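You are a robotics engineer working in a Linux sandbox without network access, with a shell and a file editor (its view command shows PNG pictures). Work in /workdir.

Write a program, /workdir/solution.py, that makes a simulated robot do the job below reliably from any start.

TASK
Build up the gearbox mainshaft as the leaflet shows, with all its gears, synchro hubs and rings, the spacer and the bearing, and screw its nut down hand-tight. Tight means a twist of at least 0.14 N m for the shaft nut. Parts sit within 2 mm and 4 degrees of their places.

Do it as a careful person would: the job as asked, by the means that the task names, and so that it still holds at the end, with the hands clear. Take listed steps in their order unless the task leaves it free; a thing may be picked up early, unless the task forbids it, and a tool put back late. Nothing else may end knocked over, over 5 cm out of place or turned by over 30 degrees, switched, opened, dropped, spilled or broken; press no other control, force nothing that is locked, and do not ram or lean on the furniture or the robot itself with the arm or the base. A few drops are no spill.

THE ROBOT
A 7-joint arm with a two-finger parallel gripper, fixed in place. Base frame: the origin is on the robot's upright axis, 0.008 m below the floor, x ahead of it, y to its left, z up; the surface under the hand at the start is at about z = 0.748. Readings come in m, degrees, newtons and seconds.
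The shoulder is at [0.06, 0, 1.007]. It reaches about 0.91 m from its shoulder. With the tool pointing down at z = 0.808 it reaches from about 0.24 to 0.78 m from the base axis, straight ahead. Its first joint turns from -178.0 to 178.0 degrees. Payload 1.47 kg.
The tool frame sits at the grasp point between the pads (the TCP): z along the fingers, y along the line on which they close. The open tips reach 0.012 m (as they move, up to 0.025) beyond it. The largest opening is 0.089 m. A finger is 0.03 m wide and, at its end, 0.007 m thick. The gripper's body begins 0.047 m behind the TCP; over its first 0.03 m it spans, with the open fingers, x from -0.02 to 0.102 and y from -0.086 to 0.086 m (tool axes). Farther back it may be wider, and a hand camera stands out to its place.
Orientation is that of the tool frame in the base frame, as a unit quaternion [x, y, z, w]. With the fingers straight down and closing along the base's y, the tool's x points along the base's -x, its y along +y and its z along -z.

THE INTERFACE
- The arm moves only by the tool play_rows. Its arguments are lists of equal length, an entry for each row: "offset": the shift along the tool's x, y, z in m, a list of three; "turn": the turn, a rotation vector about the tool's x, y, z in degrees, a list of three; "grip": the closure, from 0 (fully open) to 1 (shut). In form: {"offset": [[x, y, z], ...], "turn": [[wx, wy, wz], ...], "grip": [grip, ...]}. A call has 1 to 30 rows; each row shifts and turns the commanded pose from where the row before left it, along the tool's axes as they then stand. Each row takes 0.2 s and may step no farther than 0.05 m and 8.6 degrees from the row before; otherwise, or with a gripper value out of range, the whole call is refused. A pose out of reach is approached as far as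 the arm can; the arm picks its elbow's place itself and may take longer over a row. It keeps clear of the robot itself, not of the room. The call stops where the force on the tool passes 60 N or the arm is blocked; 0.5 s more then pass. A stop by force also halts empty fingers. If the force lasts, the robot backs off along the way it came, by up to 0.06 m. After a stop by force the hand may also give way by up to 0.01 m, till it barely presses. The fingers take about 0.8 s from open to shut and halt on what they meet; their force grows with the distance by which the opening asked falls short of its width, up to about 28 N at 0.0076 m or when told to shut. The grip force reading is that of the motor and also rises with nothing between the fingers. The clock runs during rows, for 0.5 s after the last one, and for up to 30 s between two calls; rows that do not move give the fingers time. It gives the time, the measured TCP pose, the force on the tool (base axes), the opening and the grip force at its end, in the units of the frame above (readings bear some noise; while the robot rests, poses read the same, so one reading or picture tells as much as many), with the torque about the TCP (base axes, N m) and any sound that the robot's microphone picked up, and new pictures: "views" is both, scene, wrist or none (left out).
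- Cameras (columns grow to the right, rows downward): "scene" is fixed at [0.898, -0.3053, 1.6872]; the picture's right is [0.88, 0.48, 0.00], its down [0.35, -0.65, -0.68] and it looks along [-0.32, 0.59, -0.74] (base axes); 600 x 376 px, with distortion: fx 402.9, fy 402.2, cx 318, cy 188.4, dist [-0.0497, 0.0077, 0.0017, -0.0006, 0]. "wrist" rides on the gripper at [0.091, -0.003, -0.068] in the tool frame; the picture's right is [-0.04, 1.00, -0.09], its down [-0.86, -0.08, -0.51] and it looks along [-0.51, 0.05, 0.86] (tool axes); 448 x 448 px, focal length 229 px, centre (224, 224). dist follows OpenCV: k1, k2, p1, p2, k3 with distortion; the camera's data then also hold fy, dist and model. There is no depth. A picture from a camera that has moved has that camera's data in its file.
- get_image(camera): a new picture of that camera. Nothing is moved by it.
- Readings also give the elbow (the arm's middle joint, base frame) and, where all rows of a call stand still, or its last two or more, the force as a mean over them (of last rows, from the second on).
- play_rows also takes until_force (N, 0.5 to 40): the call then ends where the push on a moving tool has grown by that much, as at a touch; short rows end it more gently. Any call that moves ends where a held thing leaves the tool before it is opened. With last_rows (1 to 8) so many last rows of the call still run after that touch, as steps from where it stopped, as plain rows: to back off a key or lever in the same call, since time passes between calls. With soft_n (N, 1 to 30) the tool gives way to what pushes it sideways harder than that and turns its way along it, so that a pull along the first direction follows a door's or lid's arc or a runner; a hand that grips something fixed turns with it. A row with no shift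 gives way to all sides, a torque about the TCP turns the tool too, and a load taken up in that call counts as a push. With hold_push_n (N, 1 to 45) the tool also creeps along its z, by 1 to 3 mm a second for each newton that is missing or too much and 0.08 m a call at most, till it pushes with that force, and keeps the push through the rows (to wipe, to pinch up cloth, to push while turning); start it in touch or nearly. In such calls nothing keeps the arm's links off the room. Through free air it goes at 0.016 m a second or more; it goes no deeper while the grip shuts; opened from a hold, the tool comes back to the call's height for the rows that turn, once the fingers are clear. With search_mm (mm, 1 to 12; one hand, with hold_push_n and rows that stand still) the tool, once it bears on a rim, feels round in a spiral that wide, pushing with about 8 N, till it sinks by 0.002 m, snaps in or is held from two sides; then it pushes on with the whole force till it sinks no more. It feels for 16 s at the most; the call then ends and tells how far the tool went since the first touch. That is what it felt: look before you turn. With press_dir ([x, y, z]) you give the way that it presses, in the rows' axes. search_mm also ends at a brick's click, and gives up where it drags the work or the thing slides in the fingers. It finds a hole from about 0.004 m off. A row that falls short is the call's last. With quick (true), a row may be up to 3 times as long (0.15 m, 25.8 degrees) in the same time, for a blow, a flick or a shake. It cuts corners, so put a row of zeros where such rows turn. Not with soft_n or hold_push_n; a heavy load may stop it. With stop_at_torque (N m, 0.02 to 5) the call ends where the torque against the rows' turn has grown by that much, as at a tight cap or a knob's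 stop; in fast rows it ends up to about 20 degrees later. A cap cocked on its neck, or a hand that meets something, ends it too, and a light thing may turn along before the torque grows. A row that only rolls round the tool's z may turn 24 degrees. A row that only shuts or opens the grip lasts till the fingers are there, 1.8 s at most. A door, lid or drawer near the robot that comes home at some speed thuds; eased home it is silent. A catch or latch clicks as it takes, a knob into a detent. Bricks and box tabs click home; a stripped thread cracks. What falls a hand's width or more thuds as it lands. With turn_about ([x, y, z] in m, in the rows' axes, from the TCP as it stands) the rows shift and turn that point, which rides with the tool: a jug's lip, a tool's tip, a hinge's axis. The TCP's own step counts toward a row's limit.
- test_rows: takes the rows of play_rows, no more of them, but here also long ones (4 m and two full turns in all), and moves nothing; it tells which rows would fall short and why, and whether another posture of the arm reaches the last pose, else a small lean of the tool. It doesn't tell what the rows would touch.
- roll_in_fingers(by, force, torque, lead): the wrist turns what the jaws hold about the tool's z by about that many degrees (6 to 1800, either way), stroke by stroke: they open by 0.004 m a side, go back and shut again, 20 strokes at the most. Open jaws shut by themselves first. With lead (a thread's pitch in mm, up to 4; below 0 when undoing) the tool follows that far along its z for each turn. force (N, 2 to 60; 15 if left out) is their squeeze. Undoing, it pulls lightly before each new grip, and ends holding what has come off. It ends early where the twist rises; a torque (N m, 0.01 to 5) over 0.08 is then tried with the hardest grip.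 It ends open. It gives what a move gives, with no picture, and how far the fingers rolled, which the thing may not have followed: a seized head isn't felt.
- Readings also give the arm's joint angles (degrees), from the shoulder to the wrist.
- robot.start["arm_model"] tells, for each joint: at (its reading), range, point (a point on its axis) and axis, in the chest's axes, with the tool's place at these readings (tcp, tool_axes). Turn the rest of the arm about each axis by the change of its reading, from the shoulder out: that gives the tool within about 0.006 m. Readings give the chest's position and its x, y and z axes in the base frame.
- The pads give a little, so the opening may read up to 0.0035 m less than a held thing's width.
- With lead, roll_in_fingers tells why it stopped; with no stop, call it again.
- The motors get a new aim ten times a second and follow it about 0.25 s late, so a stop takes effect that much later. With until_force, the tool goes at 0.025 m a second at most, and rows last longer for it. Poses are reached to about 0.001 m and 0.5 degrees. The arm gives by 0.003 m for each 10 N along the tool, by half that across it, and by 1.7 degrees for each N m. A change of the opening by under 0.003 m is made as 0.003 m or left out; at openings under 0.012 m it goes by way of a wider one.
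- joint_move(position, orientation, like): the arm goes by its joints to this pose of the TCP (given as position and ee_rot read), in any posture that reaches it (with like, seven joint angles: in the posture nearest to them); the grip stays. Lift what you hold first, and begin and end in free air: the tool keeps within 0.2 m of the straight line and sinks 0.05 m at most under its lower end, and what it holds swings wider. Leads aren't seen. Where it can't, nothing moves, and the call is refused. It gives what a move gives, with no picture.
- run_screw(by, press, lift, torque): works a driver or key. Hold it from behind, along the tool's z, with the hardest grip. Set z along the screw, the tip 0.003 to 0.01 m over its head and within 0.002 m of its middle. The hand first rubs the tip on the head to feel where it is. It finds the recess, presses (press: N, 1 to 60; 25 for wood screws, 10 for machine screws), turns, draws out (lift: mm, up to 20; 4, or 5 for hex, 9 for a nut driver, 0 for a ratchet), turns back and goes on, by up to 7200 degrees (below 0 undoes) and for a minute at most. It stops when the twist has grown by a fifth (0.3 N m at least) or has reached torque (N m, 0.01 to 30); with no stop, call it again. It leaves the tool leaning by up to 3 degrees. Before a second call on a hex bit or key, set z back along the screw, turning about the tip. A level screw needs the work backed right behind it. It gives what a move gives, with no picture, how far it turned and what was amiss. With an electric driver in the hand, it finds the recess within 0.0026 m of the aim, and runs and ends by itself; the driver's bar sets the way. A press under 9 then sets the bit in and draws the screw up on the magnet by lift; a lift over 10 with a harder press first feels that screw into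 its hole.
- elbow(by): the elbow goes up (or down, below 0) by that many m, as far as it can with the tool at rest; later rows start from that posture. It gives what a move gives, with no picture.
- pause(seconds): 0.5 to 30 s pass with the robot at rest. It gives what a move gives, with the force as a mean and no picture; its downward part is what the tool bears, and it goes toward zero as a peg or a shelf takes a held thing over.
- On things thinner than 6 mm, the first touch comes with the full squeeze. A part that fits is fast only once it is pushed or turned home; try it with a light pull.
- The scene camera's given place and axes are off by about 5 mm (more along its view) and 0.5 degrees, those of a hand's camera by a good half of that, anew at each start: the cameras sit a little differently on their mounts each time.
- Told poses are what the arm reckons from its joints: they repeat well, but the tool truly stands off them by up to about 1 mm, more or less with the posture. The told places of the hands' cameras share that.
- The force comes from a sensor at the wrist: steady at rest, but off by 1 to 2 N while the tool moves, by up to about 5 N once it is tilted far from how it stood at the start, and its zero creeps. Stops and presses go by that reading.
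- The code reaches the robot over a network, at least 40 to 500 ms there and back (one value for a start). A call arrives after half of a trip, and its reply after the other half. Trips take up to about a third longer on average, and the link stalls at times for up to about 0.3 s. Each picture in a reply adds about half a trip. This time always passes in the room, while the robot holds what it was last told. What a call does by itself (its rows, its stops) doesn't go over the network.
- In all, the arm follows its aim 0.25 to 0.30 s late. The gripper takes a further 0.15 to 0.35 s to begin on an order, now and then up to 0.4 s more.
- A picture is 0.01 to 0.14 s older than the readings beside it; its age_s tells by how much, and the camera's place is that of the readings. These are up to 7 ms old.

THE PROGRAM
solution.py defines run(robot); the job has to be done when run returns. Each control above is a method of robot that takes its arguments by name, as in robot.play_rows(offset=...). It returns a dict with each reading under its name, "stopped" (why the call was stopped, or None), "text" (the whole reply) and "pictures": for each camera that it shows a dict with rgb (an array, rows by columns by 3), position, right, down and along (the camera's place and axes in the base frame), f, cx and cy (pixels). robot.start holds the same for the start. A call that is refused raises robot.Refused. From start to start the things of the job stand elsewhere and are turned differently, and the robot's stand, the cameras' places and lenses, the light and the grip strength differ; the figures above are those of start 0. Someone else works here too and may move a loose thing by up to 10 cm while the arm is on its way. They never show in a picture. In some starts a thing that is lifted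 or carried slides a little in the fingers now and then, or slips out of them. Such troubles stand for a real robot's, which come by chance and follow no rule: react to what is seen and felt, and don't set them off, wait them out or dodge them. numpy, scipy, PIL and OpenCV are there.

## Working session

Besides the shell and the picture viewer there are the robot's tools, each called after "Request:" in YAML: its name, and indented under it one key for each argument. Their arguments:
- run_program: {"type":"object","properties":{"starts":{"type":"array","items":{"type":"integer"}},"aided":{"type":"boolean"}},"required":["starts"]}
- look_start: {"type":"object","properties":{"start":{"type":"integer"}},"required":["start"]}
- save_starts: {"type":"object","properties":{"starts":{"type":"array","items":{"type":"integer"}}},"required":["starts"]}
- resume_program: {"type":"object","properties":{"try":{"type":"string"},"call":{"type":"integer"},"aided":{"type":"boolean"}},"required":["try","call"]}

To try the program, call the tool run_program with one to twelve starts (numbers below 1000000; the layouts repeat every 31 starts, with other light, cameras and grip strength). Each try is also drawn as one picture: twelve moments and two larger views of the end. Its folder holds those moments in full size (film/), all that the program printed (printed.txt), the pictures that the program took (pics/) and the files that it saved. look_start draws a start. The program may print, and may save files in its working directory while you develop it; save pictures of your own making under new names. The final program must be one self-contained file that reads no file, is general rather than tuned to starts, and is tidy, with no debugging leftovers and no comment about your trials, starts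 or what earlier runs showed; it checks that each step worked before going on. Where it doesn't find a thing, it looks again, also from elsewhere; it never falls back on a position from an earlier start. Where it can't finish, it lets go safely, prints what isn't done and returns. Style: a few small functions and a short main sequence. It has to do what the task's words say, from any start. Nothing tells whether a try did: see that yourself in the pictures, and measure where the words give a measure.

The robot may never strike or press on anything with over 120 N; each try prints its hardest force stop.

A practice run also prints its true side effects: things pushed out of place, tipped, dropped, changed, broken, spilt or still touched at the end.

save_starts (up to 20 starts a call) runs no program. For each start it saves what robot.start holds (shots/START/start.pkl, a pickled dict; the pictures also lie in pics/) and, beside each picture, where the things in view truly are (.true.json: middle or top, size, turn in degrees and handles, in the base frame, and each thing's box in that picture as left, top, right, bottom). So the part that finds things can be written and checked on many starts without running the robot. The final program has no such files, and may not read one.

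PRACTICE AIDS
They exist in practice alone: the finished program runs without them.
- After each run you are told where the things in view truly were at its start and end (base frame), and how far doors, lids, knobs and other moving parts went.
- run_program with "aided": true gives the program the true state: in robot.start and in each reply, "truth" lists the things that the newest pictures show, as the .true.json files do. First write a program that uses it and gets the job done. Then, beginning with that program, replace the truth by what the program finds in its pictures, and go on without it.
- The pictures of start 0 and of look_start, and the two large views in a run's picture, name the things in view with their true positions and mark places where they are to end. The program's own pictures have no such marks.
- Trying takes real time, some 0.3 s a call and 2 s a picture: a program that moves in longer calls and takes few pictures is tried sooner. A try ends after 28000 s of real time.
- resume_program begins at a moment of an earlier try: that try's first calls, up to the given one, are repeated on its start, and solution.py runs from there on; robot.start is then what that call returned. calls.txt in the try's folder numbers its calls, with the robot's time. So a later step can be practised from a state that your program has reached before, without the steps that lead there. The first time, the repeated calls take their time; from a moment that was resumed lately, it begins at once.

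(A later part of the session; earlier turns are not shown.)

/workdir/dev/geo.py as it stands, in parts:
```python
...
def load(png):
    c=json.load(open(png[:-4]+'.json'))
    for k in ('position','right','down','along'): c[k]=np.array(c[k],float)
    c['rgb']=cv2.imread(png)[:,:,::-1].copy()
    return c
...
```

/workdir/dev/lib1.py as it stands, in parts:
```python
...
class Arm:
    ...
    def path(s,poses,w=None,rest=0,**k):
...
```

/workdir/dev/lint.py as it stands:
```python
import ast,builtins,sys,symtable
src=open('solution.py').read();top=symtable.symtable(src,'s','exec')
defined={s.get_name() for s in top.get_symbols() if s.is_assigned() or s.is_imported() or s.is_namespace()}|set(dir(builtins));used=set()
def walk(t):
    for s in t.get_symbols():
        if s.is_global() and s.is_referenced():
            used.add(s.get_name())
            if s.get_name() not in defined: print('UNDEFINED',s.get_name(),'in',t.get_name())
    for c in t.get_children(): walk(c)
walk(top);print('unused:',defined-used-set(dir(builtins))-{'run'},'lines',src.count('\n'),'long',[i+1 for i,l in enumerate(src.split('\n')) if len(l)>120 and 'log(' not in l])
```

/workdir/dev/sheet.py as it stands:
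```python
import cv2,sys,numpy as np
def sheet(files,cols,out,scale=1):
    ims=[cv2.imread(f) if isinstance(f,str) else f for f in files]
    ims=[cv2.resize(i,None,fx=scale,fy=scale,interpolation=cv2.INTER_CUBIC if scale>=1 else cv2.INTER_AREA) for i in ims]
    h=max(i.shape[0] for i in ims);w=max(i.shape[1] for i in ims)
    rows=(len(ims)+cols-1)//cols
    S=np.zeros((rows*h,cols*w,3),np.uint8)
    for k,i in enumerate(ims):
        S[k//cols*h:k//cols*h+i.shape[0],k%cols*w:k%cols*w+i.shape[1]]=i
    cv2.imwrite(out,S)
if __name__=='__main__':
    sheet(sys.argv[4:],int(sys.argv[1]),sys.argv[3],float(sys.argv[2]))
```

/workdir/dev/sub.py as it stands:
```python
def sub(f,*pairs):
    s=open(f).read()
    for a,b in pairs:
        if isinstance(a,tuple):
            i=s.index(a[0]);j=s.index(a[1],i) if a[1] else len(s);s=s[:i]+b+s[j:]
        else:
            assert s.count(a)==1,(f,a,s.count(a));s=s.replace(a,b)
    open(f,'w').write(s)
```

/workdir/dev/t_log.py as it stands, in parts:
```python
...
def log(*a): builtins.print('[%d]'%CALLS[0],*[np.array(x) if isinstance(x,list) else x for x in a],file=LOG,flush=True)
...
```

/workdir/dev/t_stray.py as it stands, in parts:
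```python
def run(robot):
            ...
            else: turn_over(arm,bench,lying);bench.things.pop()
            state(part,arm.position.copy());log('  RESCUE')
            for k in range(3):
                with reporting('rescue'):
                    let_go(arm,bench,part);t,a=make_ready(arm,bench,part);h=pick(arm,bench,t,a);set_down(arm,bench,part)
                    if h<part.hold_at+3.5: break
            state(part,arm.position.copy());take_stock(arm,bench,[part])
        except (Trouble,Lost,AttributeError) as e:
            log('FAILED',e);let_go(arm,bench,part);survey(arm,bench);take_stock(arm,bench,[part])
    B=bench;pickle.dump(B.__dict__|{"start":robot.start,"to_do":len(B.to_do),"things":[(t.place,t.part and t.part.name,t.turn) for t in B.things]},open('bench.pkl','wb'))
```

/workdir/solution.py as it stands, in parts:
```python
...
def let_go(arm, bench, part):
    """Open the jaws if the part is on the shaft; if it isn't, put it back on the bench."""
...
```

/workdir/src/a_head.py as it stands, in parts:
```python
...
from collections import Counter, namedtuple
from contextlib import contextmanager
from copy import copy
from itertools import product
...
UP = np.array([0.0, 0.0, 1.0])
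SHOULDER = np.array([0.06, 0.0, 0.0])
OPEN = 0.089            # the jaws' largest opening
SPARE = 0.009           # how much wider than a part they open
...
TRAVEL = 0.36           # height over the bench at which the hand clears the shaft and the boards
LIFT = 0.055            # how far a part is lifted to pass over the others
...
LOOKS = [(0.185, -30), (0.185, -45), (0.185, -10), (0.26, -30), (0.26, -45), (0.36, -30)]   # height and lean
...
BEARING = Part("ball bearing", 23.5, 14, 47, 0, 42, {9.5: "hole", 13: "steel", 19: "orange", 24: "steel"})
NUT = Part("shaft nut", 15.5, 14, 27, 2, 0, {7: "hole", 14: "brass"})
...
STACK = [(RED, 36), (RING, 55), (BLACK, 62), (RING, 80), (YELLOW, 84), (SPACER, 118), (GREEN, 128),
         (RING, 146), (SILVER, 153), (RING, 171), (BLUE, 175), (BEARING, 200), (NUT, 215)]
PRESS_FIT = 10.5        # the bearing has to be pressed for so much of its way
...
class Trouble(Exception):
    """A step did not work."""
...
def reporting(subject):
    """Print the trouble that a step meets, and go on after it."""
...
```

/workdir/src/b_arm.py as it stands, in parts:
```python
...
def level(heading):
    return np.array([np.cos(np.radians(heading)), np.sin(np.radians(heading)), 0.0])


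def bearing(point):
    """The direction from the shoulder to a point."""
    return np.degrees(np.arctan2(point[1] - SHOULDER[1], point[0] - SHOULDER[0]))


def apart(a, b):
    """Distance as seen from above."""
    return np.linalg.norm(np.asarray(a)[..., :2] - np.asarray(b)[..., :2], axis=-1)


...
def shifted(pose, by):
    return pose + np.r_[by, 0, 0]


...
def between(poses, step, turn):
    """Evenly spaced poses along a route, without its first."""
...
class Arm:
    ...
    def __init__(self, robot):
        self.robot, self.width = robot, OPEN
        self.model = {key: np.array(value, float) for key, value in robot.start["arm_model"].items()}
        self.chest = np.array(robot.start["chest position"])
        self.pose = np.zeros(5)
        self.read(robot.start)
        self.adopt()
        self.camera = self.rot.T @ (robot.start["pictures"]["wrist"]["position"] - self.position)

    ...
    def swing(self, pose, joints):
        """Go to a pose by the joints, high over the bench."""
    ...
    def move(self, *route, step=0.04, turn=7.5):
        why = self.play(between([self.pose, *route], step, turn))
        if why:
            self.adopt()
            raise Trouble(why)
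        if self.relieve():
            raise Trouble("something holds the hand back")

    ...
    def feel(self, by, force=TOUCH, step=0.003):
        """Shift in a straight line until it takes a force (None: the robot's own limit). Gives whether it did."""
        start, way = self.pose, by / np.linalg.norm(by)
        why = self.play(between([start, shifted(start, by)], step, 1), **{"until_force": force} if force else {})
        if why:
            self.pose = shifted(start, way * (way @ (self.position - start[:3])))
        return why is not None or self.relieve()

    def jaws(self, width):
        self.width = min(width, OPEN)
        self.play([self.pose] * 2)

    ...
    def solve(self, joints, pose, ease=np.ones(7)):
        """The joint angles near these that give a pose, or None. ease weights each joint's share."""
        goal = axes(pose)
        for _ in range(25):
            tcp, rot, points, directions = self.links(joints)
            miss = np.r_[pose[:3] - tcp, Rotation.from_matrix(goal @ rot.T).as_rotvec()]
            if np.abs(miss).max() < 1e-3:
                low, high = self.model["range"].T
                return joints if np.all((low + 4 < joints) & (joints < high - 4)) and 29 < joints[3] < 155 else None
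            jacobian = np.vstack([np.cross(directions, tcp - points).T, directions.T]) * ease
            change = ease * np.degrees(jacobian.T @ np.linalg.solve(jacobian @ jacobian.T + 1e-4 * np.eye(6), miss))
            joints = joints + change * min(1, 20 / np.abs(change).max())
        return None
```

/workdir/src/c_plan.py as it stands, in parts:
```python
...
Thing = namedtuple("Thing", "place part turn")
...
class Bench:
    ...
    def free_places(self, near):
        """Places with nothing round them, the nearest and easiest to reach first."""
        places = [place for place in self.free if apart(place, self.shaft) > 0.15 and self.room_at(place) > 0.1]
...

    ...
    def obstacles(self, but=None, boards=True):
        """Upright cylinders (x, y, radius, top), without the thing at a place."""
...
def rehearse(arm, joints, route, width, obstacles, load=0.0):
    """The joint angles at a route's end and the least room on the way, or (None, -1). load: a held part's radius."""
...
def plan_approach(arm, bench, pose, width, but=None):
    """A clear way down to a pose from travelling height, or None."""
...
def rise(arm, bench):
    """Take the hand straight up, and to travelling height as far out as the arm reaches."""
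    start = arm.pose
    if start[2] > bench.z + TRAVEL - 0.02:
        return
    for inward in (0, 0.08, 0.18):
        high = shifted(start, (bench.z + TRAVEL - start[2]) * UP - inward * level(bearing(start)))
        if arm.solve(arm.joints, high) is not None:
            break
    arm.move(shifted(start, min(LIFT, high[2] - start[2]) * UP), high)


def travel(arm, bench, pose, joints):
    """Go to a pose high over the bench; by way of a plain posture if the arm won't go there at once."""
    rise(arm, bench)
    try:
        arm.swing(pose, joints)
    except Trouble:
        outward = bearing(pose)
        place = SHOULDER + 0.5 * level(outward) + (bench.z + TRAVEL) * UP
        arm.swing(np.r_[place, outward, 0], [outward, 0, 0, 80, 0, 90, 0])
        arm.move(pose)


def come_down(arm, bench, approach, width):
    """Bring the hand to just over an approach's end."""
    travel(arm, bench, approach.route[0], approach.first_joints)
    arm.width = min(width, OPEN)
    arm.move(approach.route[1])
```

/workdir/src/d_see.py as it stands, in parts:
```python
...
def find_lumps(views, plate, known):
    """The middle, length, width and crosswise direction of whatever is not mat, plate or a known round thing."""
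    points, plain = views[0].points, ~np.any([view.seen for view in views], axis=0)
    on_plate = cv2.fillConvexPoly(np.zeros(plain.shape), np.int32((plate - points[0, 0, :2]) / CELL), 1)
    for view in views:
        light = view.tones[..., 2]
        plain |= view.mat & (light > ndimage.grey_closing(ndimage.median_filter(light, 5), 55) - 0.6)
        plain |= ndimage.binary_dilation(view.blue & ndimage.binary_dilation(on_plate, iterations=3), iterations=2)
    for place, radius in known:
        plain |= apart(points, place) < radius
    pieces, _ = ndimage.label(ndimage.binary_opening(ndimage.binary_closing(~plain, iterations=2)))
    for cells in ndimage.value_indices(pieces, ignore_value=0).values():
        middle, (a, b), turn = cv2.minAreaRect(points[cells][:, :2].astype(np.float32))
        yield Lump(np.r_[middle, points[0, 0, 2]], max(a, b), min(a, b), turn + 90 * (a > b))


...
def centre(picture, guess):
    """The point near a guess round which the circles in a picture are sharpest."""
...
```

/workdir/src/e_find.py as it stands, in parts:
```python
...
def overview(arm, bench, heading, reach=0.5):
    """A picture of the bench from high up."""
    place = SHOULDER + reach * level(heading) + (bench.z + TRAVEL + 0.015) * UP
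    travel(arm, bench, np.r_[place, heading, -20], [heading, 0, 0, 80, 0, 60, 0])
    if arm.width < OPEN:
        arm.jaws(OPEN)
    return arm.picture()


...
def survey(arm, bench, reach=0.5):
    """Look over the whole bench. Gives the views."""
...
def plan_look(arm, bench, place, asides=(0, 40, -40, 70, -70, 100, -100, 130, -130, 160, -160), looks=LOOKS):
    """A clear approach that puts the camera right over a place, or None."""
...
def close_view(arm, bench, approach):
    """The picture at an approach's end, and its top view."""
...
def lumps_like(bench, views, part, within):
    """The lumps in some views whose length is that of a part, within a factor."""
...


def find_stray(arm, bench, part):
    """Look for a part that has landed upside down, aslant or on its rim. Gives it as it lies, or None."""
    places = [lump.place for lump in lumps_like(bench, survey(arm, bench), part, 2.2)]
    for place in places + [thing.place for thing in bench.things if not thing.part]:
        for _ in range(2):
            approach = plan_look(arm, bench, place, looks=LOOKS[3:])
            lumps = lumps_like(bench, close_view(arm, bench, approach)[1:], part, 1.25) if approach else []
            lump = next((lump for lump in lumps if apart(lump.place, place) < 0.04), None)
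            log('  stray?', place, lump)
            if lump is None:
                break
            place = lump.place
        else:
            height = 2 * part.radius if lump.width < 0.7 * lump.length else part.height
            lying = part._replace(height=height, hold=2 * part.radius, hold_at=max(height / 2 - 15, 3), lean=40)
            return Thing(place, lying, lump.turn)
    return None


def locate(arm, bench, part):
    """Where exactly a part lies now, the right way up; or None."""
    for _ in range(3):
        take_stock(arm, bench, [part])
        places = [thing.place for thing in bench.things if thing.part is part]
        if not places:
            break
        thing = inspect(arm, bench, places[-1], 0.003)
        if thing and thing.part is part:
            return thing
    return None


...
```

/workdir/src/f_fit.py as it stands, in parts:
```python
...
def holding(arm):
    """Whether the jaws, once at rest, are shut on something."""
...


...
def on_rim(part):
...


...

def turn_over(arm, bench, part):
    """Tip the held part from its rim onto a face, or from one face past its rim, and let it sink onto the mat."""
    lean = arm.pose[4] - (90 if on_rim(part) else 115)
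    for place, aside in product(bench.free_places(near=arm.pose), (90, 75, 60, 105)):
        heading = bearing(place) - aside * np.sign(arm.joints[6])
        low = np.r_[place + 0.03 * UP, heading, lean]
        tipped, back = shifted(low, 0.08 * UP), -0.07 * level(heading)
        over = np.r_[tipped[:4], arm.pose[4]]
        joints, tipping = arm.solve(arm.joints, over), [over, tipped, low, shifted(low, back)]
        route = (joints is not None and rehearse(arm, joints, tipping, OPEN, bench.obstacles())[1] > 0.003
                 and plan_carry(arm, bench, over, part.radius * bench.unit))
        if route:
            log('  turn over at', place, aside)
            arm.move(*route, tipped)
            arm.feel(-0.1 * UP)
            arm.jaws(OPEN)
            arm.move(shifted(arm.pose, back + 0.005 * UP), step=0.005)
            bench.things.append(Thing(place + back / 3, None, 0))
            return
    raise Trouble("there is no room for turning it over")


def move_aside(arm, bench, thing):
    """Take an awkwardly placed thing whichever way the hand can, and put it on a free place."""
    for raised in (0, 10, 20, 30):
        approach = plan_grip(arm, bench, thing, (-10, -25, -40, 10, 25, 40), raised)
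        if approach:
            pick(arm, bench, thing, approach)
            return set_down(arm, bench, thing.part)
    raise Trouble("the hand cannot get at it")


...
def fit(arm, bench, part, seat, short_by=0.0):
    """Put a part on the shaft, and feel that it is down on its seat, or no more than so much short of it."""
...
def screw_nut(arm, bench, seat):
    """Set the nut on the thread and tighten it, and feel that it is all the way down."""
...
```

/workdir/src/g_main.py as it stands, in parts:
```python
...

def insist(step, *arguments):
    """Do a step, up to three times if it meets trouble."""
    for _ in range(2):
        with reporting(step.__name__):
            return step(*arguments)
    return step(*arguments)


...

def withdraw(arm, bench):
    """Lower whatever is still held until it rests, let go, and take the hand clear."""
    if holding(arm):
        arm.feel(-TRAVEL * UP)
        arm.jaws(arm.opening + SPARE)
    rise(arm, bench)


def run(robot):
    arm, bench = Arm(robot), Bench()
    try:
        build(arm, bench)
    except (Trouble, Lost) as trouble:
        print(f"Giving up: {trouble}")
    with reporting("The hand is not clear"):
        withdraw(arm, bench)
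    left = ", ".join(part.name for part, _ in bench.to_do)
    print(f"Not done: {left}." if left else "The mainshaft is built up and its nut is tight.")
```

View /workdir/dev/s2.png

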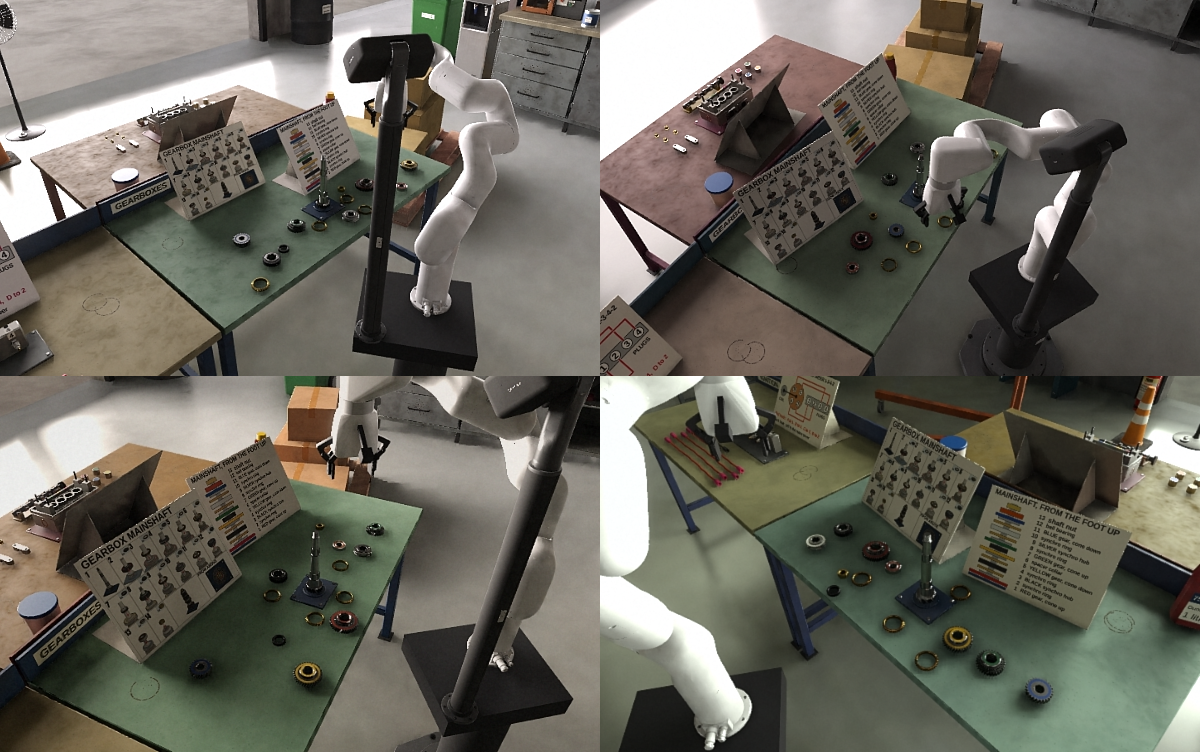

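```bash
cd /workdir && python3 - <<'E'
import sys;sys.path.insert(0,'dev')
from sub import sub
sub('src/a_head.py',("OPEN = 0.089  ","MAST = 103.0            # the first joint's angle at which the upper arm nears the robot's mast\nOPEN = 0.089  "),
 ("from contextlib import contextmanager\n","from contextlib import contextmanager, suppress\n"))
sub('src/b_arm.py',
("""        self.chest = np.array(robot.start["chest position"])
""","""        self.limits = self.model["range"] + [4, -4]
        self.limits[0, 1], self.limits[3] = MAST, (29, 155)
        self.chest = np.array(robot.start["chest position"])
"""),
("""                low, high = self.model["range"].T
                return joints if np.all((low + 4 < joints) & (joints < high - 4)) and 29 < joints[3] < 155 else None
""","""                return joints if np.all((self.limits[:, 0] < joints) & (joints < self.limits[:, 1])) else None
"""))
sub('src/c_plan.py',
("""    arm.move(shifted(start, min(LIFT, high[2] - start[2]) * UP), high)
""","""    arm.move(*between([start, shifted(start, min(LIFT, high[2] - start[2]) * UP)], 0.015, 1), high)
"""),
(("    try:\n        arm.swing(pose, joints)","def come_down"),
'''    with suppress(Trouble):
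        return arm.swing(pose, joints)
    outward = min(bearing(pose), MAST - 15)
    arm.swing(np.r_[SHOULDER + 0.5 * level(outward) + (bench.z + TRAVEL) * UP, outward, 0], [outward, 0, 0, 80, 0, 90, 0])
    with suppress(Trouble):
        return arm.swing(pose, joints)
    return arm.move(pose)


'''))
sub('src/d_see.py',
("""        plain |= view.mat & (light > ndimage.grey_closing(ndimage.median_filter(light, 5), 55) - 0.6)
""","""        lit = light > ndimage.grey_closing(ndimage.median_filter(light, 5), 55) - 0.6
        plain |= view.mat & (lit | (ndimage.morphological_gradient(light, 3) < 0.3))
"""))
sub('src/e_find.py',
("""    place = SHOULDER + reach * level(heading) + (bench.z + TRAVEL + 0.015) * UP
""","""    heading = min(heading, MAST - 5)
    place = SHOULDER + reach * level(heading) + (bench.z + TRAVEL + 0.015) * UP
"""),
(("def find_stray","def locate"),
'''def look_at_stray(arm, bench, part, place):
    """What lies at a place, if it has a part's size: as a thing to be taken across its rim. Else None."""
    approach = plan_look(arm, bench, place, looks=LOOKS[3:])
    if approach is None:
        return None
    picture, view = close_view(arm, bench, approach)
    lump = next((lump for lump in lumps_like(bench, [view], part, 1.25) if apart(lump.place, place) < 0.04), None)
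    log('  stray?', place, lump)
    if lump is None:
        return None
    height = 2 * part.radius if lump.width < 0.7 * lump.length else part.height
    lying = part._replace(height=height, hold=2 * part.radius, hold_at=max(height / 2 - 15, 3), lean=40)
    return Thing(lump.place if on_rim(lying) else centre(picture, lump.place), lying, lump.turn)


def find_stray(arm, bench, part):
    """Look for a part that has landed upside down, aslant or on its rim. Gives it as it lies, or None."""
    places = [lump.place for lump in lumps_like(bench, survey(arm, bench), part, 2.2)]
    for place in places + [thing.place for thing in bench.things if not thing.part]:
        stray = look_at_stray(arm, bench, part, place)
        if stray := stray and look_at_stray(arm, bench, part, stray.place):
            return stray
    return None


'''))
sub('src/f_fit.py',
(("def turn_over","def move_aside"),
'''def turn_over(arm, bench, part):
    """Tip the held part from its rim onto a face, or from one face past its rim, and let it sink onto the mat."""
    lean = arm.pose[4] - (90 if on_rim(part) else 115)
    for aside, place in product((55, -55, 75, -75, 35, -35), bench.free_places(near=arm.pose)):
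        low = np.r_[place + 0.03 * UP, bearing(place) + aside, lean]
        approach, back = plan_approach(arm, bench, low, OPEN), -0.07 * level(low[3])
        if approach and rehearse(arm, approach.last_joints, [low, shifted(low, back)], OPEN, bench.obstacles())[1] > 0:
            log('  turn over at', place, aside, approach.last_joints)
            come_down(arm, bench, approach, 0)
            arm.feel(-(LIFT + 0.02) * UP)
            arm.jaws(OPEN)
            arm.move(shifted(arm.pose, back + 0.005 * UP), step=0.005)
            bench.things.append(Thing(place + back / 3, None, 0))
            return
    raise Trouble("there is no room for turning it over")


'''))
sub('src/g_main.py',
(("def insist","def run"),
'''def withdraw(arm, bench):
    """Lower whatever is still held until it rests, let go, and take the hand clear."""
    with reporting("taking the hand clear"):
        if holding(arm):
            arm.feel(-TRAVEL * UP)
            arm.jaws(arm.opening + SPARE)
        rise(arm, bench)


def insist(step, arm, bench, *arguments):
    """Do a step, up to three times if it meets trouble."""
    for _ in range(2):
        with reporting(step.__name__):
            return step(arm, bench, *arguments)
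        withdraw(arm, bench)
    return step(arm, bench, *arguments)


def build(arm, bench):
    for step in (find_stand, survey, feel_bench, feel_shaft, measure_squint, *[take_stock, clear_pockets] * 2):
        insist(step, arm, bench)
    for part, seat in STACK:
        if part is NUT:
            screw_nut(arm, bench, seat)
        elif part is BEARING:
            fit(arm, bench, part, seat, PRESS_FIT)
            insist(press_bearing, arm, bench, seat)
        else:
            fit(arm, bench, part, seat)
        bench.to_do.pop(0)


'''),
('''    with reporting("The hand is not clear"):
        withdraw(arm, bench)
''','''    withdraw(arm, bench)
'''))
E
sh dev/mk.sh; cat src/*.py dev/t_log.py dev/t_stray.py > solution.py; python3 dev/lint.py; awk 'length>120{print FILENAME": "FNR}' src/*.py
```

```text
unused: {'time'} lines 1170 long [403, 1170]
unused: {'time'} lines 1197 long [403, 1174, 1184, 1185, 1197]
src/c_plan.py: 151
src/f_fit.py: 52
src/f_fit.py: 154
src/f_fit.py: 169
```

```bash
cd /workdir && python3 - <<'E'
import sys;sys.path.insert(0,'dev')
from sub import sub
sub('src/c_plan.py',
("""    arm.swing(np.r_[SHOULDER + 0.5 * level(outward) + (bench.z + TRAVEL) * UP, outward, 0], [outward, 0, 0, 80, 0, 90, 0])
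""","""    place = SHOULDER + 0.5 * level(outward) + (bench.z + TRAVEL) * UP
    arm.swing(np.r_[place, outward, 0], [outward, 0, 0, 80, 0, 90, 0])
"""))
sub('dev/t_stray.py',("log('FAILED',e);let_go(arm,bench,part);survey","log('FAILED',e);withdraw(arm,bench);survey"))
E
cat src/*.py dev/t_log.py dev/t_stray.py > solution.py; python3 dev/lint.py
```

```text
unused: {'time'} lines 1198 long [1175, 1185, 1186, 1198]
```

Request:
run_program:
  starts: [4,5,8,11,16,7]
  aided: true

```text
start 4: the program ran to its end; ended at 2456 s after 1072 calls; force stops 0; side effects: none; picture: runs/031_start4/film.png
truly, at the start (base frame, m): red ringed gear middle [0.708, 0.06, 0.755], turned 162.0 degrees; synchro ring middle [0.611, 0.394, 0.748], turned 31.0 degrees; black synchro hub middle [0.381, 0.642, 0.754], turned -111.0 degrees; synchro ring middle [0.563, 0.285, 0.748], turned 41.0 degrees; yellow ringed gear middle [0.334, 0.443, 0.759], turned 28.0 degrees; spacer collar middle [0.834, 0.157, 0.748], turned 98.0 degrees; green ringed gear middle [0.7, 0.235, 0.755], turned 144.0 degrees; synchro ring middle [0.709, 0.43, 0.748], turned -125.0 degrees; silver synchro hub middle [0.202, 0.537, 0.754], turned -35.0 degrees; synchro ring middle [0.206, 0.662, 0.748], turned 82.0 degrees; blue ringed gear middle [0.426, 0.297, 0.755], turned -172.0 degrees; ball bearing middle [0.515, 0.2, 0.75], turned 30.0 degrees; shaft nut middle [0.248, 0.757, 0.75], turned 133.0 degrees
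truly, at the end (base frame, m): red ringed gear middle [0.709, 0.065, 0.755], turned 162.0 degrees; synchro ring middle [0.611, 0.394, 0.748], turned 31.0 degrees; black synchro hub middle [0.337, 0.531, 0.754], turned -112.0 degrees; synchro ring middle [0.563, 0.285, 0.748], turned 41.0 degrees; yellow ringed gear middle [0.339, 0.414, 0.759], turned 22.0 degrees; spacer collar middle [0.834, 0.157, 0.748], turned 98.0 degrees; green ringed gear middle [0.617, 0.133, 0.755], turned -158.0 degrees; synchro ring middle [0.709, 0.43, 0.748], turned -125.0 degrees; silver synchro hub middle [0.202, 0.537, 0.754], turned -35.0 degrees; synchro ring middle [0.206, 0.662, 0.748], turned 82.0 degrees; blue ringed gear middle [0.78, -0.027, 0.755], turned 157.0 degrees; ball bearing middle [0.515, 0.2, 0.75], turned 30.0 degrees; shaft nut middle [0.097, 0.65, 0.75], turned -158.0 degrees
[375] rescue: it found no way there; nothing moved
[456] rescue: it found no way there; nothing moved
[556] rescue: it found no way there; nothing moved

start 5: the program ran to its end; ended at 1934 s after 949 calls; force stops 0; side effects: none; picture: runs/031_start5/film.png
truly, at the start (base frame, m): red ringed gear middle [0.467, 0.516, 0.763], turned -4.0 degrees; synchro ring middle [0.591, 0.075, 0.755], turned -102.0 degrees; black synchro hub middle [0.468, 0.17, 0.761], turned 164.0 degrees; synchro ring middle [0.544, 0.419, 0.755], turned -153.0 degrees; yellow ringed gear middle [0.634, 0.181, 0.767], turned -170.0 degrees; spacer collar middle [0.461, 0.347, 0.755], turned -57.0 degrees; green ringed gear middle [0.329, 0.319, 0.762], turned -48.0 degrees; synchro ring middle [0.09, 0.693, 0.755], turned 12.0 degrees; silver synchro hub middle [0.076,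 0.56, 0.761], turned 97.0 degrees; synchro ring middle [0.415, 0.239, 0.755], turned -82.0 degrees; blue ringed gear middle [0.533, 0.294, 0.762], turned -122.0 degrees; ball bearing middle [-0.062, 0.64, 0.757], turned 142.0 degrees; shaft nut middle [0.162, 0.484, 0.757], turned 63.0 degrees
truly, at the end (base frame, m): red ringed gear middle [0.338, 0.309, 0.763], turned -7.0 degrees; synchro ring middle [0.591, 0.075, 0.755], turned -102.0 degrees; black synchro hub middle [0.468, 0.17, 0.761], turned 164.0 degrees; synchro ring middle [0.544, 0.419, 0.755], turned -153.0 degrees; yellow ringed gear middle [0.539, 0.269, 0.767], turned -170.0 degrees; spacer collar middle [0.461, 0.347, 0.755], turned -57.0 degrees; green ringed gear middle [0.218, 0.669, 0.762], turned -107.0 degrees; synchro ring middle [0.09, 0.693, 0.755], turned 12.0 degrees; silver synchro hub middle [0.098, 0.589, 0.761], turned 92.0 degrees; synchro ring middle [0.415, 0.239, 0.755], turned -82.0 degrees; blue ringed gear middle [0.697, 0.07, 0.762], turned 18.0 degrees; ball bearing middle [-0.066, 0.64, 0.757], turned 142.0 degrees; shaft nut middle [0.162, 0.484, 0.757], turned 63.0 degrees

start 8: the program ran to its end; ended at 1540 s after 762 calls; force stops 0; side effects: none; picture: runs/031_start8/film.png
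truly, at the start (base frame, m): red ringed gear middle [0.768, 0.051, 0.761], turned -166.0 degrees; synchro ring middle [0.302, 0.345, 0.754], turned 20.0 degrees; black synchro hub middle [0.57, 0.158, 0.759], turned -83.0 degrees; synchro ring middle [0.626, 0.245, 0.754], turned -166.0 degrees; yellow ringed gear middle [0.412, 0.202, 0.765], turned -142.0 degrees; spacer collar middle [0.305, 0.443, 0.754], turned 95.0 degrees; green ringed gear middle [0.675, -0.064, 0.761], turned -139.0 degrees; synchro ring middle [0.739, 0.204, 0.754], turned -142.0 degrees; silver synchro hub middle [0.584, 0.319, 0.759], turned 8.0 degrees; synchro ring middle [0.705, 0.131, 0.754], turned 151.0 degrees; blue ringed gear middle [0.166, 0.591, 0.761], turned -74.0 degrees; ball bearing middle [0.391, 0.383, 0.756], turned -143.0 degrees; shaft nut middle [0.33, 0.561, 0.756], turned 25.0 degrees
truly, at the end (base frame, m):

start 11: the program ran to its end; ended at 1471 s after 710 calls; force stops 0; side effects: none; picture: runs/031_start11/film.png
truly, at the start (base frame, m): red ringed gear middle [0.671, 0.273, 0.756], turned -120.0 degrees; synchro ring middle [0.35, 0.41, 0.748], turned -158.0 degrees; black synchro hub middle [0.126, 0.531, 0.754], turned 2.0 degrees; synchro ring middle [0.007, 0.536, 0.748], turned -143.0 degrees; yellow ringed gear middle [0.854, 0.099, 0.761], turned 57.0 degrees; spacer collar middle [0.196, 0.508, 0.748], turned 128.0 degrees; green ringed gear middle [0.332, 0.493, 0.756], turned 46.0 degrees; synchro ring middle [0.491, 0.254, 0.748], turned 35.0 degrees; silver synchro hub middle [0.429, 0.303, 0.754], turned 103.0 degrees; synchro ring middle [0.551, 0.336, 0.748], turned -64.0 degrees; blue ringed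 gear middle [0.196, 0.661, 0.756], turned -165.0 degrees; ball bearing middle [0.685, 0.123, 0.75], turned 103.0 degrees; shaft nut middle [0.617, 0.368, 0.75], turned 29.0 degrees
truly, at the end (base frame, m): red ringed gear middle [0.602, 0.188, 0.756], turned -91.0 degrees; synchro ring middle [0.35, 0.41, 0.748], turned -158.0 degrees; black synchro hub middle [0.126, 0.531, 0.754], turned 2.0 degrees; synchro ring middle [0.007, 0.536, 0.748], turned -143.0 degrees; spacer collar middle [0.196, 0.508, 0.748], turned 128.0 degrees; green ringed gear middle [0.321, 0.509, 0.756], turned 58.0 degrees; synchro ring middle [0.491, 0.254, 0.748], turned 35.0 degrees; silver synchro hub middle [0.426, 0.305, 0.754], turned 103.0 degrees; synchro ring middle [0.551, 0.336, 0.748], turned -64.0 degrees; blue ringed gear middle [0.161, 0.628, 0.756], turned -149.0 degrees; ball bearing middle [0.682, 0.268, 0.75], turned 114.0 degrees; shaft nut middle [0.617, 0.368, 0.75], turned 29.0 degrees; mainshaft chart middle [0.77, 0.498, 0.872], turned -27.0 degrees
[625] rescue: stopped in row 4: the held thing left the tool; the commanded pose

start 16: the program ran to its end; ended at 2113 s after 967 calls; force stops 0; side effects: none; picture: runs/031_start16/film.png
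truly, at the start (base frame, m): red ringed gear middle [0.15, 0.531, 0.748], turned -12.0 degrees; synchro ring middle [0.181, 0.751, 0.74], turned -178.0 degrees; black synchro hub middle [0.442, 0.537, 0.746], turned -119.0 degrees; synchro ring middle [0.138, 0.658, 0.74], turned 140.0 degrees; yellow ringed gear middle [-0.06, 0.718, 0.752], turned -42.0 degrees; spacer collar middle [0.174, 0.367, 0.74], turned -149.0 degrees; green ringed gear middle [0.69, 0.153, 0.747], turned -41.0 degrees; synchro ring middle [0.498, 0.151, 0.74], turned -134.0 degrees; silver synchro hub middle [0.582, 0.22, 0.746], turned -9.0 degrees; synchro ring middle [0.41, 0.257, 0.74], turned -53.0 degrees; blue ringed gear middle [0.269, 0.332, 0.747], turned 133.0 degrees; ball bearing middle [0.557, 0.023, 0.742], turned 66.0 degrees; shaft nut middle [0.034, 0.543, 0.742], turned -103.0 degrees
truly, at the end (base frame, m): red ringed gear middle [0.08, 0.476, 0.776], turned 44.0 degrees; synchro ring middle [0.181, 0.751, 0.74], turned -178.0 degrees; black synchro hub middle [0.442, 0.537, 0.746], turned -119.0 degrees; synchro ring middle [0.138, 0.658, 0.74], turned 140.0 degrees; yellow ringed gear middle [-0.063, 0.72, 0.752], turned -42.0 degrees; spacer collar middle [0.566, 0.045, 0.74], turned 17.0 degrees; green ringed gear middle [0.647, 0.125, 0.747], turned -37.0 degrees; synchro ring middle [0.498, 0.151, 0.74], turned -134.0 degrees; silver synchro hub middle [0.582, 0.22, 0.746], turned -9.0 degrees; synchro ring middle [0.41, 0.257, 0.74], turned -53.0 degrees; blue ringed gear middle [0.485, 0.366, 0.747], turned 117.0 degrees; ball bearing middle [0.137, 0.482, 0.742], turned -158.0 degrees; shaft nut middle [0.034, 0.543, 0.742], turned -103.0 degrees

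start 7: the program ran to its end; ended at 1515 s after 775 calls; force stops 0; side effects: none; picture: runs/031_start7/film.png
truly, at the start (base frame, m): red ringed gear middle [0.264, 0.266, 0.758], turned 10.0 degrees; synchro ring middle [0.705, 0.188, 0.75], turned -150.0 degrees; black synchro hub middle [0.91, 0.022, 0.756], turned 92.0 degrees; synchro ring middle [0.404, 0.3, 0.75], turned -90.0 degrees; yellow ringed gear middle [0.543, 0.078, 0.762], turned -51.0 degrees; spacer collar middle [0.734, 0.117, 0.75], turned 68.0 degrees; green ringed gear middle [0.327, 0.4, 0.757], turned -115.0 degrees; silver synchro hub middle [0.836, 0.05, 0.756], turned -155.0 degrees; synchro ring middle [0.71, -0.029, 0.75], turned 73.0 degrees; blue ringed gear middle [0.44, 0.164, 0.757], turned -82.0 degrees; ball bearing middle [0.874, 0.16, 0.752], turned 14.0 degrees; shaft nut middle [0.618, 0.336, 0.752], turned 138.0 degrees
truly, at the end (base frame, m): red ringed gear middle [0.464, 0.244, 0.763], turned -12.0 degrees; synchro ring middle [0.705, 0.188, 0.75], turned -150.0 degrees; black synchro hub middle [0.91, 0.022, 0.756], turned 92.0 degrees; yellow ringed gear middle [0.57, 0.083, 0.762], turned -66.0 degrees; spacer collar middle [0.734, 0.117, 0.75], turned 68.0 degrees; green ringed gear middle [0.29, 0.443, 0.757], turned -114.0 degrees; synchro ring middle [0.145, 0.404, 0.75], turned 107.0 degrees; silver synchro hub middle [0.291, 0.322, 0.756], turned -108.0 degrees; synchro ring middle [0.71, -0.029, 0.75], turned 73.0 degrees; blue ringed gear middle [0.091, 0.523, 0.757], turned -131.0 degrees; ball bearing middle [0.874, 0.16, 0.752], turned 14.0 degrees; shaft nut middle [0.612, 0.339, 0.752], turned 133.0 degrees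; leaflet middle [0.477, 0.609, 0.881], turned -37.0 degrees; mainshaft chart middle [0.9, 0.424, 0.874], turned -45.0 degrees
[642] rescue: the jaws missed it
[658] rescue: the jaws missed it
[676] rescue: the jaws missed it
```

```bash
cd /workdir && for s in 4 5 8 11 16 7; do echo "== $s"; grep -E "CASE|IS r|FAILED|!!|REFUSED|STOP|SOUND|turn over" runs/031_start$s/log.txt | sed 's/  */ /g; s/turn over at/TO/; s/IS r [0-9]* z/z/; s/\(tilt [0-9]*\).*/\1/; s/; the commanded.*//' | cut -c1-110 | awk '/CASE/{printf "\n"} {printf "%s ",$0}'; echo; done
```

```text
== 4

[122] CASE flip green gear 0.94 [135] TO [0.622 0.173 0.745] 55 [ -3.58 44.546 0.318 109.608 96.287 69.965 -153.352] [136] REFUSED joint_move it found no way there; nothing moved [145] z -2 tilt 180 [226] TO [0.618 0.131 0.745] 55 [ -8.147 43.007 0.27 112.69 96.199 70.515 -154.907] [271] z -2 tilt 0 
[275] CASE flip blue gear 0.94 [288] TO [ 0.778 -0.029 0.745] 55 [ -18.41 62.08 0.674 76.442 93.789 65.71 -136.885] [374] TO [ 0.778 -0.029 0.745] 55 [ -18.41 62.08 0.674 76.442 93.789 65.71 -136.885] [375] REFUSED joint_move it found no way there; nothing moved [375] REFUSED joint_move it found no way there; nothing moved [375] !! rescue: it found no way there; nothing moved [455] TO [ 0.778 -0.029 0.745] 55 [ -18.41 62.08 0.674 76.442 93.789 65.71 -136.885] [456] REFUSED joint_move it found no way there; nothing moved [456] REFUSED joint_move it found no way there; nothing moved [456] !! rescue: it found no way there; nothing moved [555] TO [ 0.778 -0.029 0.745] 55 [ -18.41 62.08 0.674 76.442 93.789 65.71 -136.885] [556] REFUSED joint_move it found no way there; nothing moved [556] REFUSED joint_move it found no way there; nothing moved [556] !! rescue: it found no way there; nothing moved [556] REFUSED joint_move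 it found no way there; nothing moved [556] REFUSED joint_move it found no way there; nothing moved [556] FAILED it found no way there; nothing moved 
[623] CASE rim red gear 0.94 [640] TO [0.698 0.051 0.745] 55 [ -7.136 41.964 1.087 99.704 77.021 45.165 -127.543] [641] REFUSED joint_move it found no way there; nothing moved [641] REFUSED joint_move it found no way there; nothing moved [641] FAILED it found no way there; nothing moved 
[668] CASE plate yellow gear 0.94 [691] z -8 tilt 14 [750] z -2 tilt 0 
[759] CASE plate black hub 0.94 [782] z -5 tilt 14 [870] z -2 tilt 0 
[879] CASE rim shaft nut 0.94 [896] TO [0.098 0.651 0.745] 55 [ 75.146 43.809 1.1 96.573 75.883 45.327 -125.746] [897] REFUSED joint_move it found no way there; nothing moved [906] z -8 tilt 90 [994] TO [0.098 0.651 0.745] 55 [ 75.146 43.809 1.1 96.573 75.883 45.327 -125.746] [995] REFUSED joint_move it found no way there; nothing moved [1050] z -2 tilt 0 
== 5

[125] CASE flip blue gear 1.03 [140] TO [0.702 0.108 0.75 ] 55 [ -8.716 51.295 0.512 95.679 95.785 67.834 -145.907] [149] z 0 tilt 180 [221] TO [0.698 0.069 0.75 ] 55 [ -12.352 50.127 0.486 97.887 95.931 68.13 -146.998] [222] REFUSED joint_move it found no way there; nothing moved [256] z 0 tilt 0 
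[260] CASE flip green gear 1.03 [275] TO [0.338 0.309 0.75 ] 55 [ 16.952 28.93 -0.435 140.474 90.673 74.808 -169.056] [284] z -1 tilt 180 [353] TO [0.058 0.789 0.75 ] 55 [ 76. 78.826 0.706 45.724 88.348 64.037 -121.503] [393] z -1 tilt 0 
[397] CASE rim yellow gear 1.03 [414] TO [0.578 0.189 0.75 ] 55 [ 6.535 29.677 0.868 119.401 83.144 45.2 -138.158] [423] z -10 tilt 90 [581] TO [0.578 0.189 0.75 ] 55 [ 6.535 29.677 0.868 119.401 83.144 45.2 -138.158] [662] TO [0.578 0.309 0.75 ] 55 [ 10.835 45.581 0.367 106.582 96.232 69.447 -151.315] [707] z 0 tilt 0 
[711] CASE plate red gear 1.03 [735] z -3 tilt 8 [800] z 0 tilt 0 
[804] CASE plate silver hub 1.03 [827] z -6 tilt 16 [899] z 0 tilt 0 
[903] CASE rim ball bearing 1.03 [918] TO [-0.062 0.629 0.75 ] 55 [ 89.268 41.592 1.071 99.568 76.56 45.295 -126.858] [919] REFUSED joint_move it found no way there; nothing moved [919] REFUSED joint_move it found no way there; nothing moved [919] FAILED it found no way there; nothing moved 
== 8

[118] CASE flip blue gear 0.93 [134] TO [0.139 0.585 0.749] 55 [ 61.761 44.194 0.322 109.317 96.183 69.823 -152.693] [135] REFUSED joint_move it found no way there; nothing moved [144] z -0 tilt 180 [207] TO [0.134 0.591 0.749] 55 [ 62.461 44.753 0.339 108.249 96.199 69.732 -152.171] [208] REFUSED joint_move it found no way there; nothing moved [246] z -0 tilt 0 
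[250] CASE flip green gear 0.93 [267] TO [ 0.574 -0.049 0.749] 55 [ -29.627 36.926 0.053 123.729 95.185 72.239 -160.03 ] [276] z -0 tilt 180 [336] TO [ 0.574 -0.049 0.749] 55 [ -29.627 36.926 0.053 123.729 95.185 72.239 -160.03 ] [391] z -0 tilt 0 
[395] CASE rim red gear 0.93 [410] TO [0.654 0.031 0.749] 55 [ -9.631 35.263 0.997 110.22 80.219 45.026 -132.934] [411] REFUSED joint_move it found no way there; nothing moved [411] REFUSED joint_move it found no way there; nothing moved [411] FAILED it found no way there; nothing moved 
[433] CASE plate yellow gear 0.93 [457] z -4 tilt 12 [502] z -0 tilt 0 
[506] CASE plate ball bearing 0.93 [524] FAILED 'NoneType' object has no attribute 'route' 
[546] CASE rim black hub 0.93 [563] TO [0.574 0.151 0.749] 55 [ 2.362 27.811 0.813 122.508 84.003 45.337 -139.916] [564] REFUSED joint_move it found no way there; nothing moved [573] z -11 tilt 90 [717] TO [0.574 0.151 0.749] 55 [ 2.362 27.811 0.813 122.508 84.003 45.337 -139.916] 
== 11

[119] CASE flip red gear 1.05 [134] TO [0.599 0.187 0.743] 55 [ -2.38 43.144 0.266 112.893 96.278 70.589 -155.305] [135] REFUSED joint_move it found no way there; nothing moved [144] z 0 tilt 180 [156] REFUSED joint_move it found no way there; nothing moved [213] TO [0.601 0.188 0.743] 55 [ -2.242 43.356 0.272 112.539 96.258 70.545 -155.098] [253] z 0 tilt 0 
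[257] CASE flip green gear 1.05 [274] TO [0.401 0.588 0.743] -55 [ 77.175 56.314 -0.596 87.536 -95.24 66.925 142.601] [275] REFUSED joint_move it found no way there; nothing moved [284] z 0 tilt 180 [348] TO [0.401 0.588 0.743] -55 [ 77.175 56.314 -0.596 87.536 -95.24 66.925 142.601] [349] REFUSED joint_move it found no way there; nothing moved [356] REFUSED joint_move it found no way there; nothing moved [388] z 0 tilt 0 
[392] CASE rim blue gear 1.05 [409] TO [0.161 0.628 0.743] 55 [ 69.034 41.755 1.092 100.448 77.485 45.086 -128.266] [410] REFUSED joint_move it found no way there; nothing moved [419] z -6 tilt 90 [482] TO [0.161 0.628 0.743] 55 [ 69.034 41.755 1.092 100.448 77.485 45.086 -128.266] [483] REFUSED joint_move it found no way there; nothing moved [521] z 0 tilt 0 
[525] CASE plate yellow gear 1.05 [530] FAILED 'NoneType' object has no attribute 'route' 
[541] CASE plate ball bearing 1.05 [565] z 8 tilt 3 [625] STOP stopped in row 4: the held thing left the tool [625] !! rescue: stopped in row 4: the held thing left the tool [667] z 0 tilt 0 
[671] CASE rim silver hub 1.05 [686] STOP stopped in row 4: the held thing left the tool [686] FAILED stopped in row 4: the held thing left the tool [687] STOP stopped in row 1: the held thing left the tool 
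== 16

[118] CASE flip yellow gear 1.02 [135] TO [-0.069 0.765 0.735] 55 [ 85.041 76.512 0.72 51.936 90.018 64.228 -125.825] [136] REFUSED joint_move it found no way there; nothing moved [136] REFUSED joint_move it found no way there; nothing moved [136] FAILED it found no way there; nothing moved 
[163] CASE flip green gear 1.02 [176] TO [0.686 0.205 0.735] 55 [ 0.097 54.424 0.547 92.534 95.919 67.665 -145.9 ] [177] REFUSED joint_move it found no way there; nothing moved [255] TO [0.686 0.205 0.735] 55 [ 0.097 54.424 0.547 92.534 95.919 67.665 -145.9 ] [256] REFUSED joint_move it found no way there; nothing moved [294] z -0 tilt 0 
[298] CASE rim red gear 1.02 [315] TO [0.126 0.485 0.735] 55 [ 66.845 24.577 0.691 130.761 87.656 45.723 -146.995] [324] z -11 tilt 90 [566] FAILED the red gear is not to be found lying where the hand can take it 
[610] CASE plate blue gear 1.02 [635] z -3 tilt 13 [683] z -0 tilt 0 
[692] CASE plate ball bearing 1.02 [717] z -2 tilt 14 [814] z -0 tilt 0 
[828] CASE rim spacer collar 1.02 [843] TO [0.566 0.045 0.735] 55 [ -9.745 26.708 0.766 127.22 86.818 45.471 -145.01 ] [852] z -8 tilt 90 [919] TO [0.566 0.045 0.735] 55 [ -9.745 26.708 0.766 127.22 86.818 45.471 -145.01 ] [959] z -0 tilt 0 
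== 7

[121] CASE flip yellow gear 0.98 [134] TO [0.57 0.08 0.746] 55 [ -15.262 37.559 0.057 123.468 95.281 72.272 -160.417] [143] z -1 tilt 180 [211] TO [0.57 0.083 0.746] 55 [ -14.918 37.608 0.059 123.367 95.295 72.255 -160.364] [246] z -1 tilt 0 
[250] CASE flip blue gear 0.98 [267] TO [0.09 0.523 0.746] 55 [ 62.899 38.208 0.087 122.143 95.485 72.043 -159.726] [276] z -1 tilt 180 [344] TO [0.09 0.523 0.746] 55 [ 62.899 38.208 0.087 122.143 95.485 72.043 -159.726] [379] z -1 tilt 0 
[383] CASE rim green gear 0.98 [396] TO [0.33 0.403 0.746] 55 [ 40.621 22.376 0.629 132.091 86.701 45.883 -145.79 ] [405] z -14 tilt 90 [464] TO [0.29 0.443 0.746] 55 [ 47.469 24.013 0.688 129.452 86.159 45.686 -144.376] [547] TO [0.25 0.483 0.746] 55 [ 44.452 37.786 0.068 123.004 95.366 72.188 -160.175] [582] z -1 tilt 0 
[586] CASE plate red gear 0.98 [611] z -2 tilt 8 [642] !! rescue: the jaws missed it [658] !! rescue: the jaws missed it [676] !! rescue: the jaws missed it [680] z -2 tilt 7 
[680] CASE plate silver hub 0.98 [703] z -2 tilt 5 [741] z -1 tilt 0 
[745] CASE rim shaft nut 0.98 [758] TO [0.41 0.403 0.746] 55 [ 34.958 28.139 0.822 122.725 84.5 45.289 -140.68 ] [759] STOP stopped in row 10: the held thing left the tool [759] SOUND thud [759] FAILED stopped in row 10: the held thing left the tool 
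```

```bash
cd /workdir && sed -n '/CASE plate red/,/CASE plate sil/p' runs/031_start7/log.txt | cut -c1-150; sed -n '/CASE rim red/,/CASE plate/p' runs/031_start16/log.txt | cut -c1-170; sed -n '/CASE rim black/,$p' runs/031_start8/log.txt | cut -c1-170;  sed -n '/CASE rim yel/,/CASE plate/p' runs/031_start5/log.txt | cut -c1-170; cat > dev/pics_at.py <<'E'
import glob,json,sys,numpy as np
sys.path.insert(0,'dev')
from sheet import sheet
import cv2
# usage: run x y [run x y ...] : close looks over that place
out=[]
A=sys.argv[1:]
for run,x,y in zip(A[::3],A[1::3],A[2::3]):
    F=sorted(glob.glob(f'runs/{run}/pics/*wrist.png'),key=lambda f:int(f.split('/')[-1].split('_')[0]));k=[]
    for f in F:
        p=json.load(open(f[:-3]+'json'))['position']
        if np.hypot(p[0]-float(x),p[1]-float(y))<.07:
            im=cv2.imread(f);cv2.putText(im,run+' '+f.split('/')[-1][:4],(4,24),0,.8,(255,255,255),2);k.append(im)
    out+=[k[i] for i in np.unique(np.linspace(0,len(k)-1,6).astype(int))]
sheet(out,6,'dev/s2.png',.5)
E
python3 dev/pics_at.py 031_start7 .464 .244 031_start16 .08 .476 031_start8 .574 .151 031_start5 .578 .189
```

```text
[586] CASE plate red gear 0.98
[598] pick red gear r 0.34 aside -124 lean -20 room 81 corner 0.0 False
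[602]   width 43.0
[611]    IS r 90 z -2 tilt 8 [0.471 0.243 0.763]
[611]   RESCUE
[639] pick red gear r 0.48 aside 55 lean 42 room 14 corner 3.9 True
[641]   width 48.5
[642] !! rescue: the jaws missed it
[653] pick red gear r 0.48 aside 52 lean 42 room 13 corner 3.7 True
[657]   width 48.8
[658] !! rescue: the jaws missed it
[671] pick red gear r 0.47 aside 58 lean 42 room 12 corner 3.5 True
[675]   width 48.1
[676] !! rescue: the jaws missed it
[680]    IS r 97 z -2 tilt 7 [0.464 0.244 0.763]
[680] CASE plate silver hub 0.98
[298] CASE rim red gear 1.02
[310] pick red gear r 0.54 aside 65 lean 40 room 24 corner 0.0 False
[314]   width 83.0
[315]   turn over at [0.126 0.485 0.735] 55 [  66.845   24.577    0.691  130.761   87.656   45.723 -146.995]
[324]    IS r 204 z -11 tilt 90 [0.121 0.493 0.776]
[324]   RESCUE
[566] FAILED the red gear is not to be found lying where the hand can take it
[610] CASE plate blue gear 1.02
[546] CASE rim black hub 0.93
[558] pick black hub r 0.53 aside -70 lean 40 room 35 corner 0.0 False
[562]   width 59.9
[563]   turn over at [0.574 0.151 0.749] 55 [   2.362   27.811    0.813  122.508   84.003   45.337 -139.916]
[564] REFUSED joint_move it found no way there; nothing moved
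[573]    IS r 167 z -11 tilt 90 [0.586 0.168 0.777]
[573]   RESCUE
[704]   stray? [0.576 0.165 0.749] Lump(place=array([0.588, 0.167, 0.765]), length=0.058790311217308044, width=0.024450184777379036, turn=74.05462646484375)
[709]   stray? [0.588 0.167 0.765] Lump(place=array([0.587, 0.167, 0.765]), length=0.057553481310606, width=0.024033308029174805, turn=71.56503295898438)
[714] pick black hub r 0.55 aside 54 lean 40 room 12 corner 0.0 False
[716]   width 58.7
[717]   turn over at [0.574 0.151 0.749] 55 [   2.362   27.811    0.813  122.508   84.003   45.337 -139.916]
[743] pick black hub r 0.54 aside -82 lean 43 room 29 corner 0.0 False
[745]   width 59.9
[746]   set down at [0.574 0.151 0.749]
[397] CASE rim yellow gear 1.03
[409] pick yellow gear r 0.60 aside 99 lean 40 room 38 corner 0.0 False
[413]   width 71.6
[414]   turn over at [0.578 0.189 0.75 ] 55 [   6.535   29.677    0.868  119.401   83.144   45.2   -138.158]
[423]    IS r 363 z -10 tilt 90 [0.579 0.198 0.788]
[423]   RESCUE
[469]   stray? [0.257 0.457 0.75 ] None
[564]   stray? [0.592 0.191 0.75 ] Lump(place=array([0.579, 0.198, 0.766]), length=0.08629108220338821, width=0.04471447691321373, turn=78.69011688232422)
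[569]   stray? [0.579 0.198 0.766] Lump(place=array([0.58 , 0.198, 0.766]), length=0.08634267002344131, width=0.044626545161008835, turn=75.96385955810547)
[576] pick yellow gear r 0.56 aside 55 lean 40 room 36 corner 0.0 False
[580]   width 71.2
[581]   turn over at [0.578 0.189 0.75 ] 55 [   6.535   29.677    0.868  119.401   83.144   45.2   -138.158]
[647]   stray? [0.584 0.193 0.75 ] Lump(place=array([0.582, 0.199, 0.766]), length=0.07423746585845947, width=0.07423745095729828, turn=116.5649642944336)
[652]   stray? [0.582 0.2   0.766] Lump(place=array([0.581, 0.2  , 0.766]), length=0.07423748075962067, width=0.07334303855895996, turn=26.56513786315918)
[657] pick yellow gear r 0.56 aside 81 lean 40 room 27 corner 0.0 False
[661]   width 72.8
[662]   turn over at [0.578 0.309 0.75 ] 55 [  10.835   45.581    0.367  106.582   96.232   69.447 -151.315]
[695] pick yellow gear r 0.59 aside -104 lean 45 room 52 corner 0.0 False
[699]   width 73.6
[700]   set down at [0.538 0.269 0.75 ]
[707]    IS r 284 z 0 tilt 0 [0.539 0.269 0.767]
[711] CASE plate red gear 1.03
```

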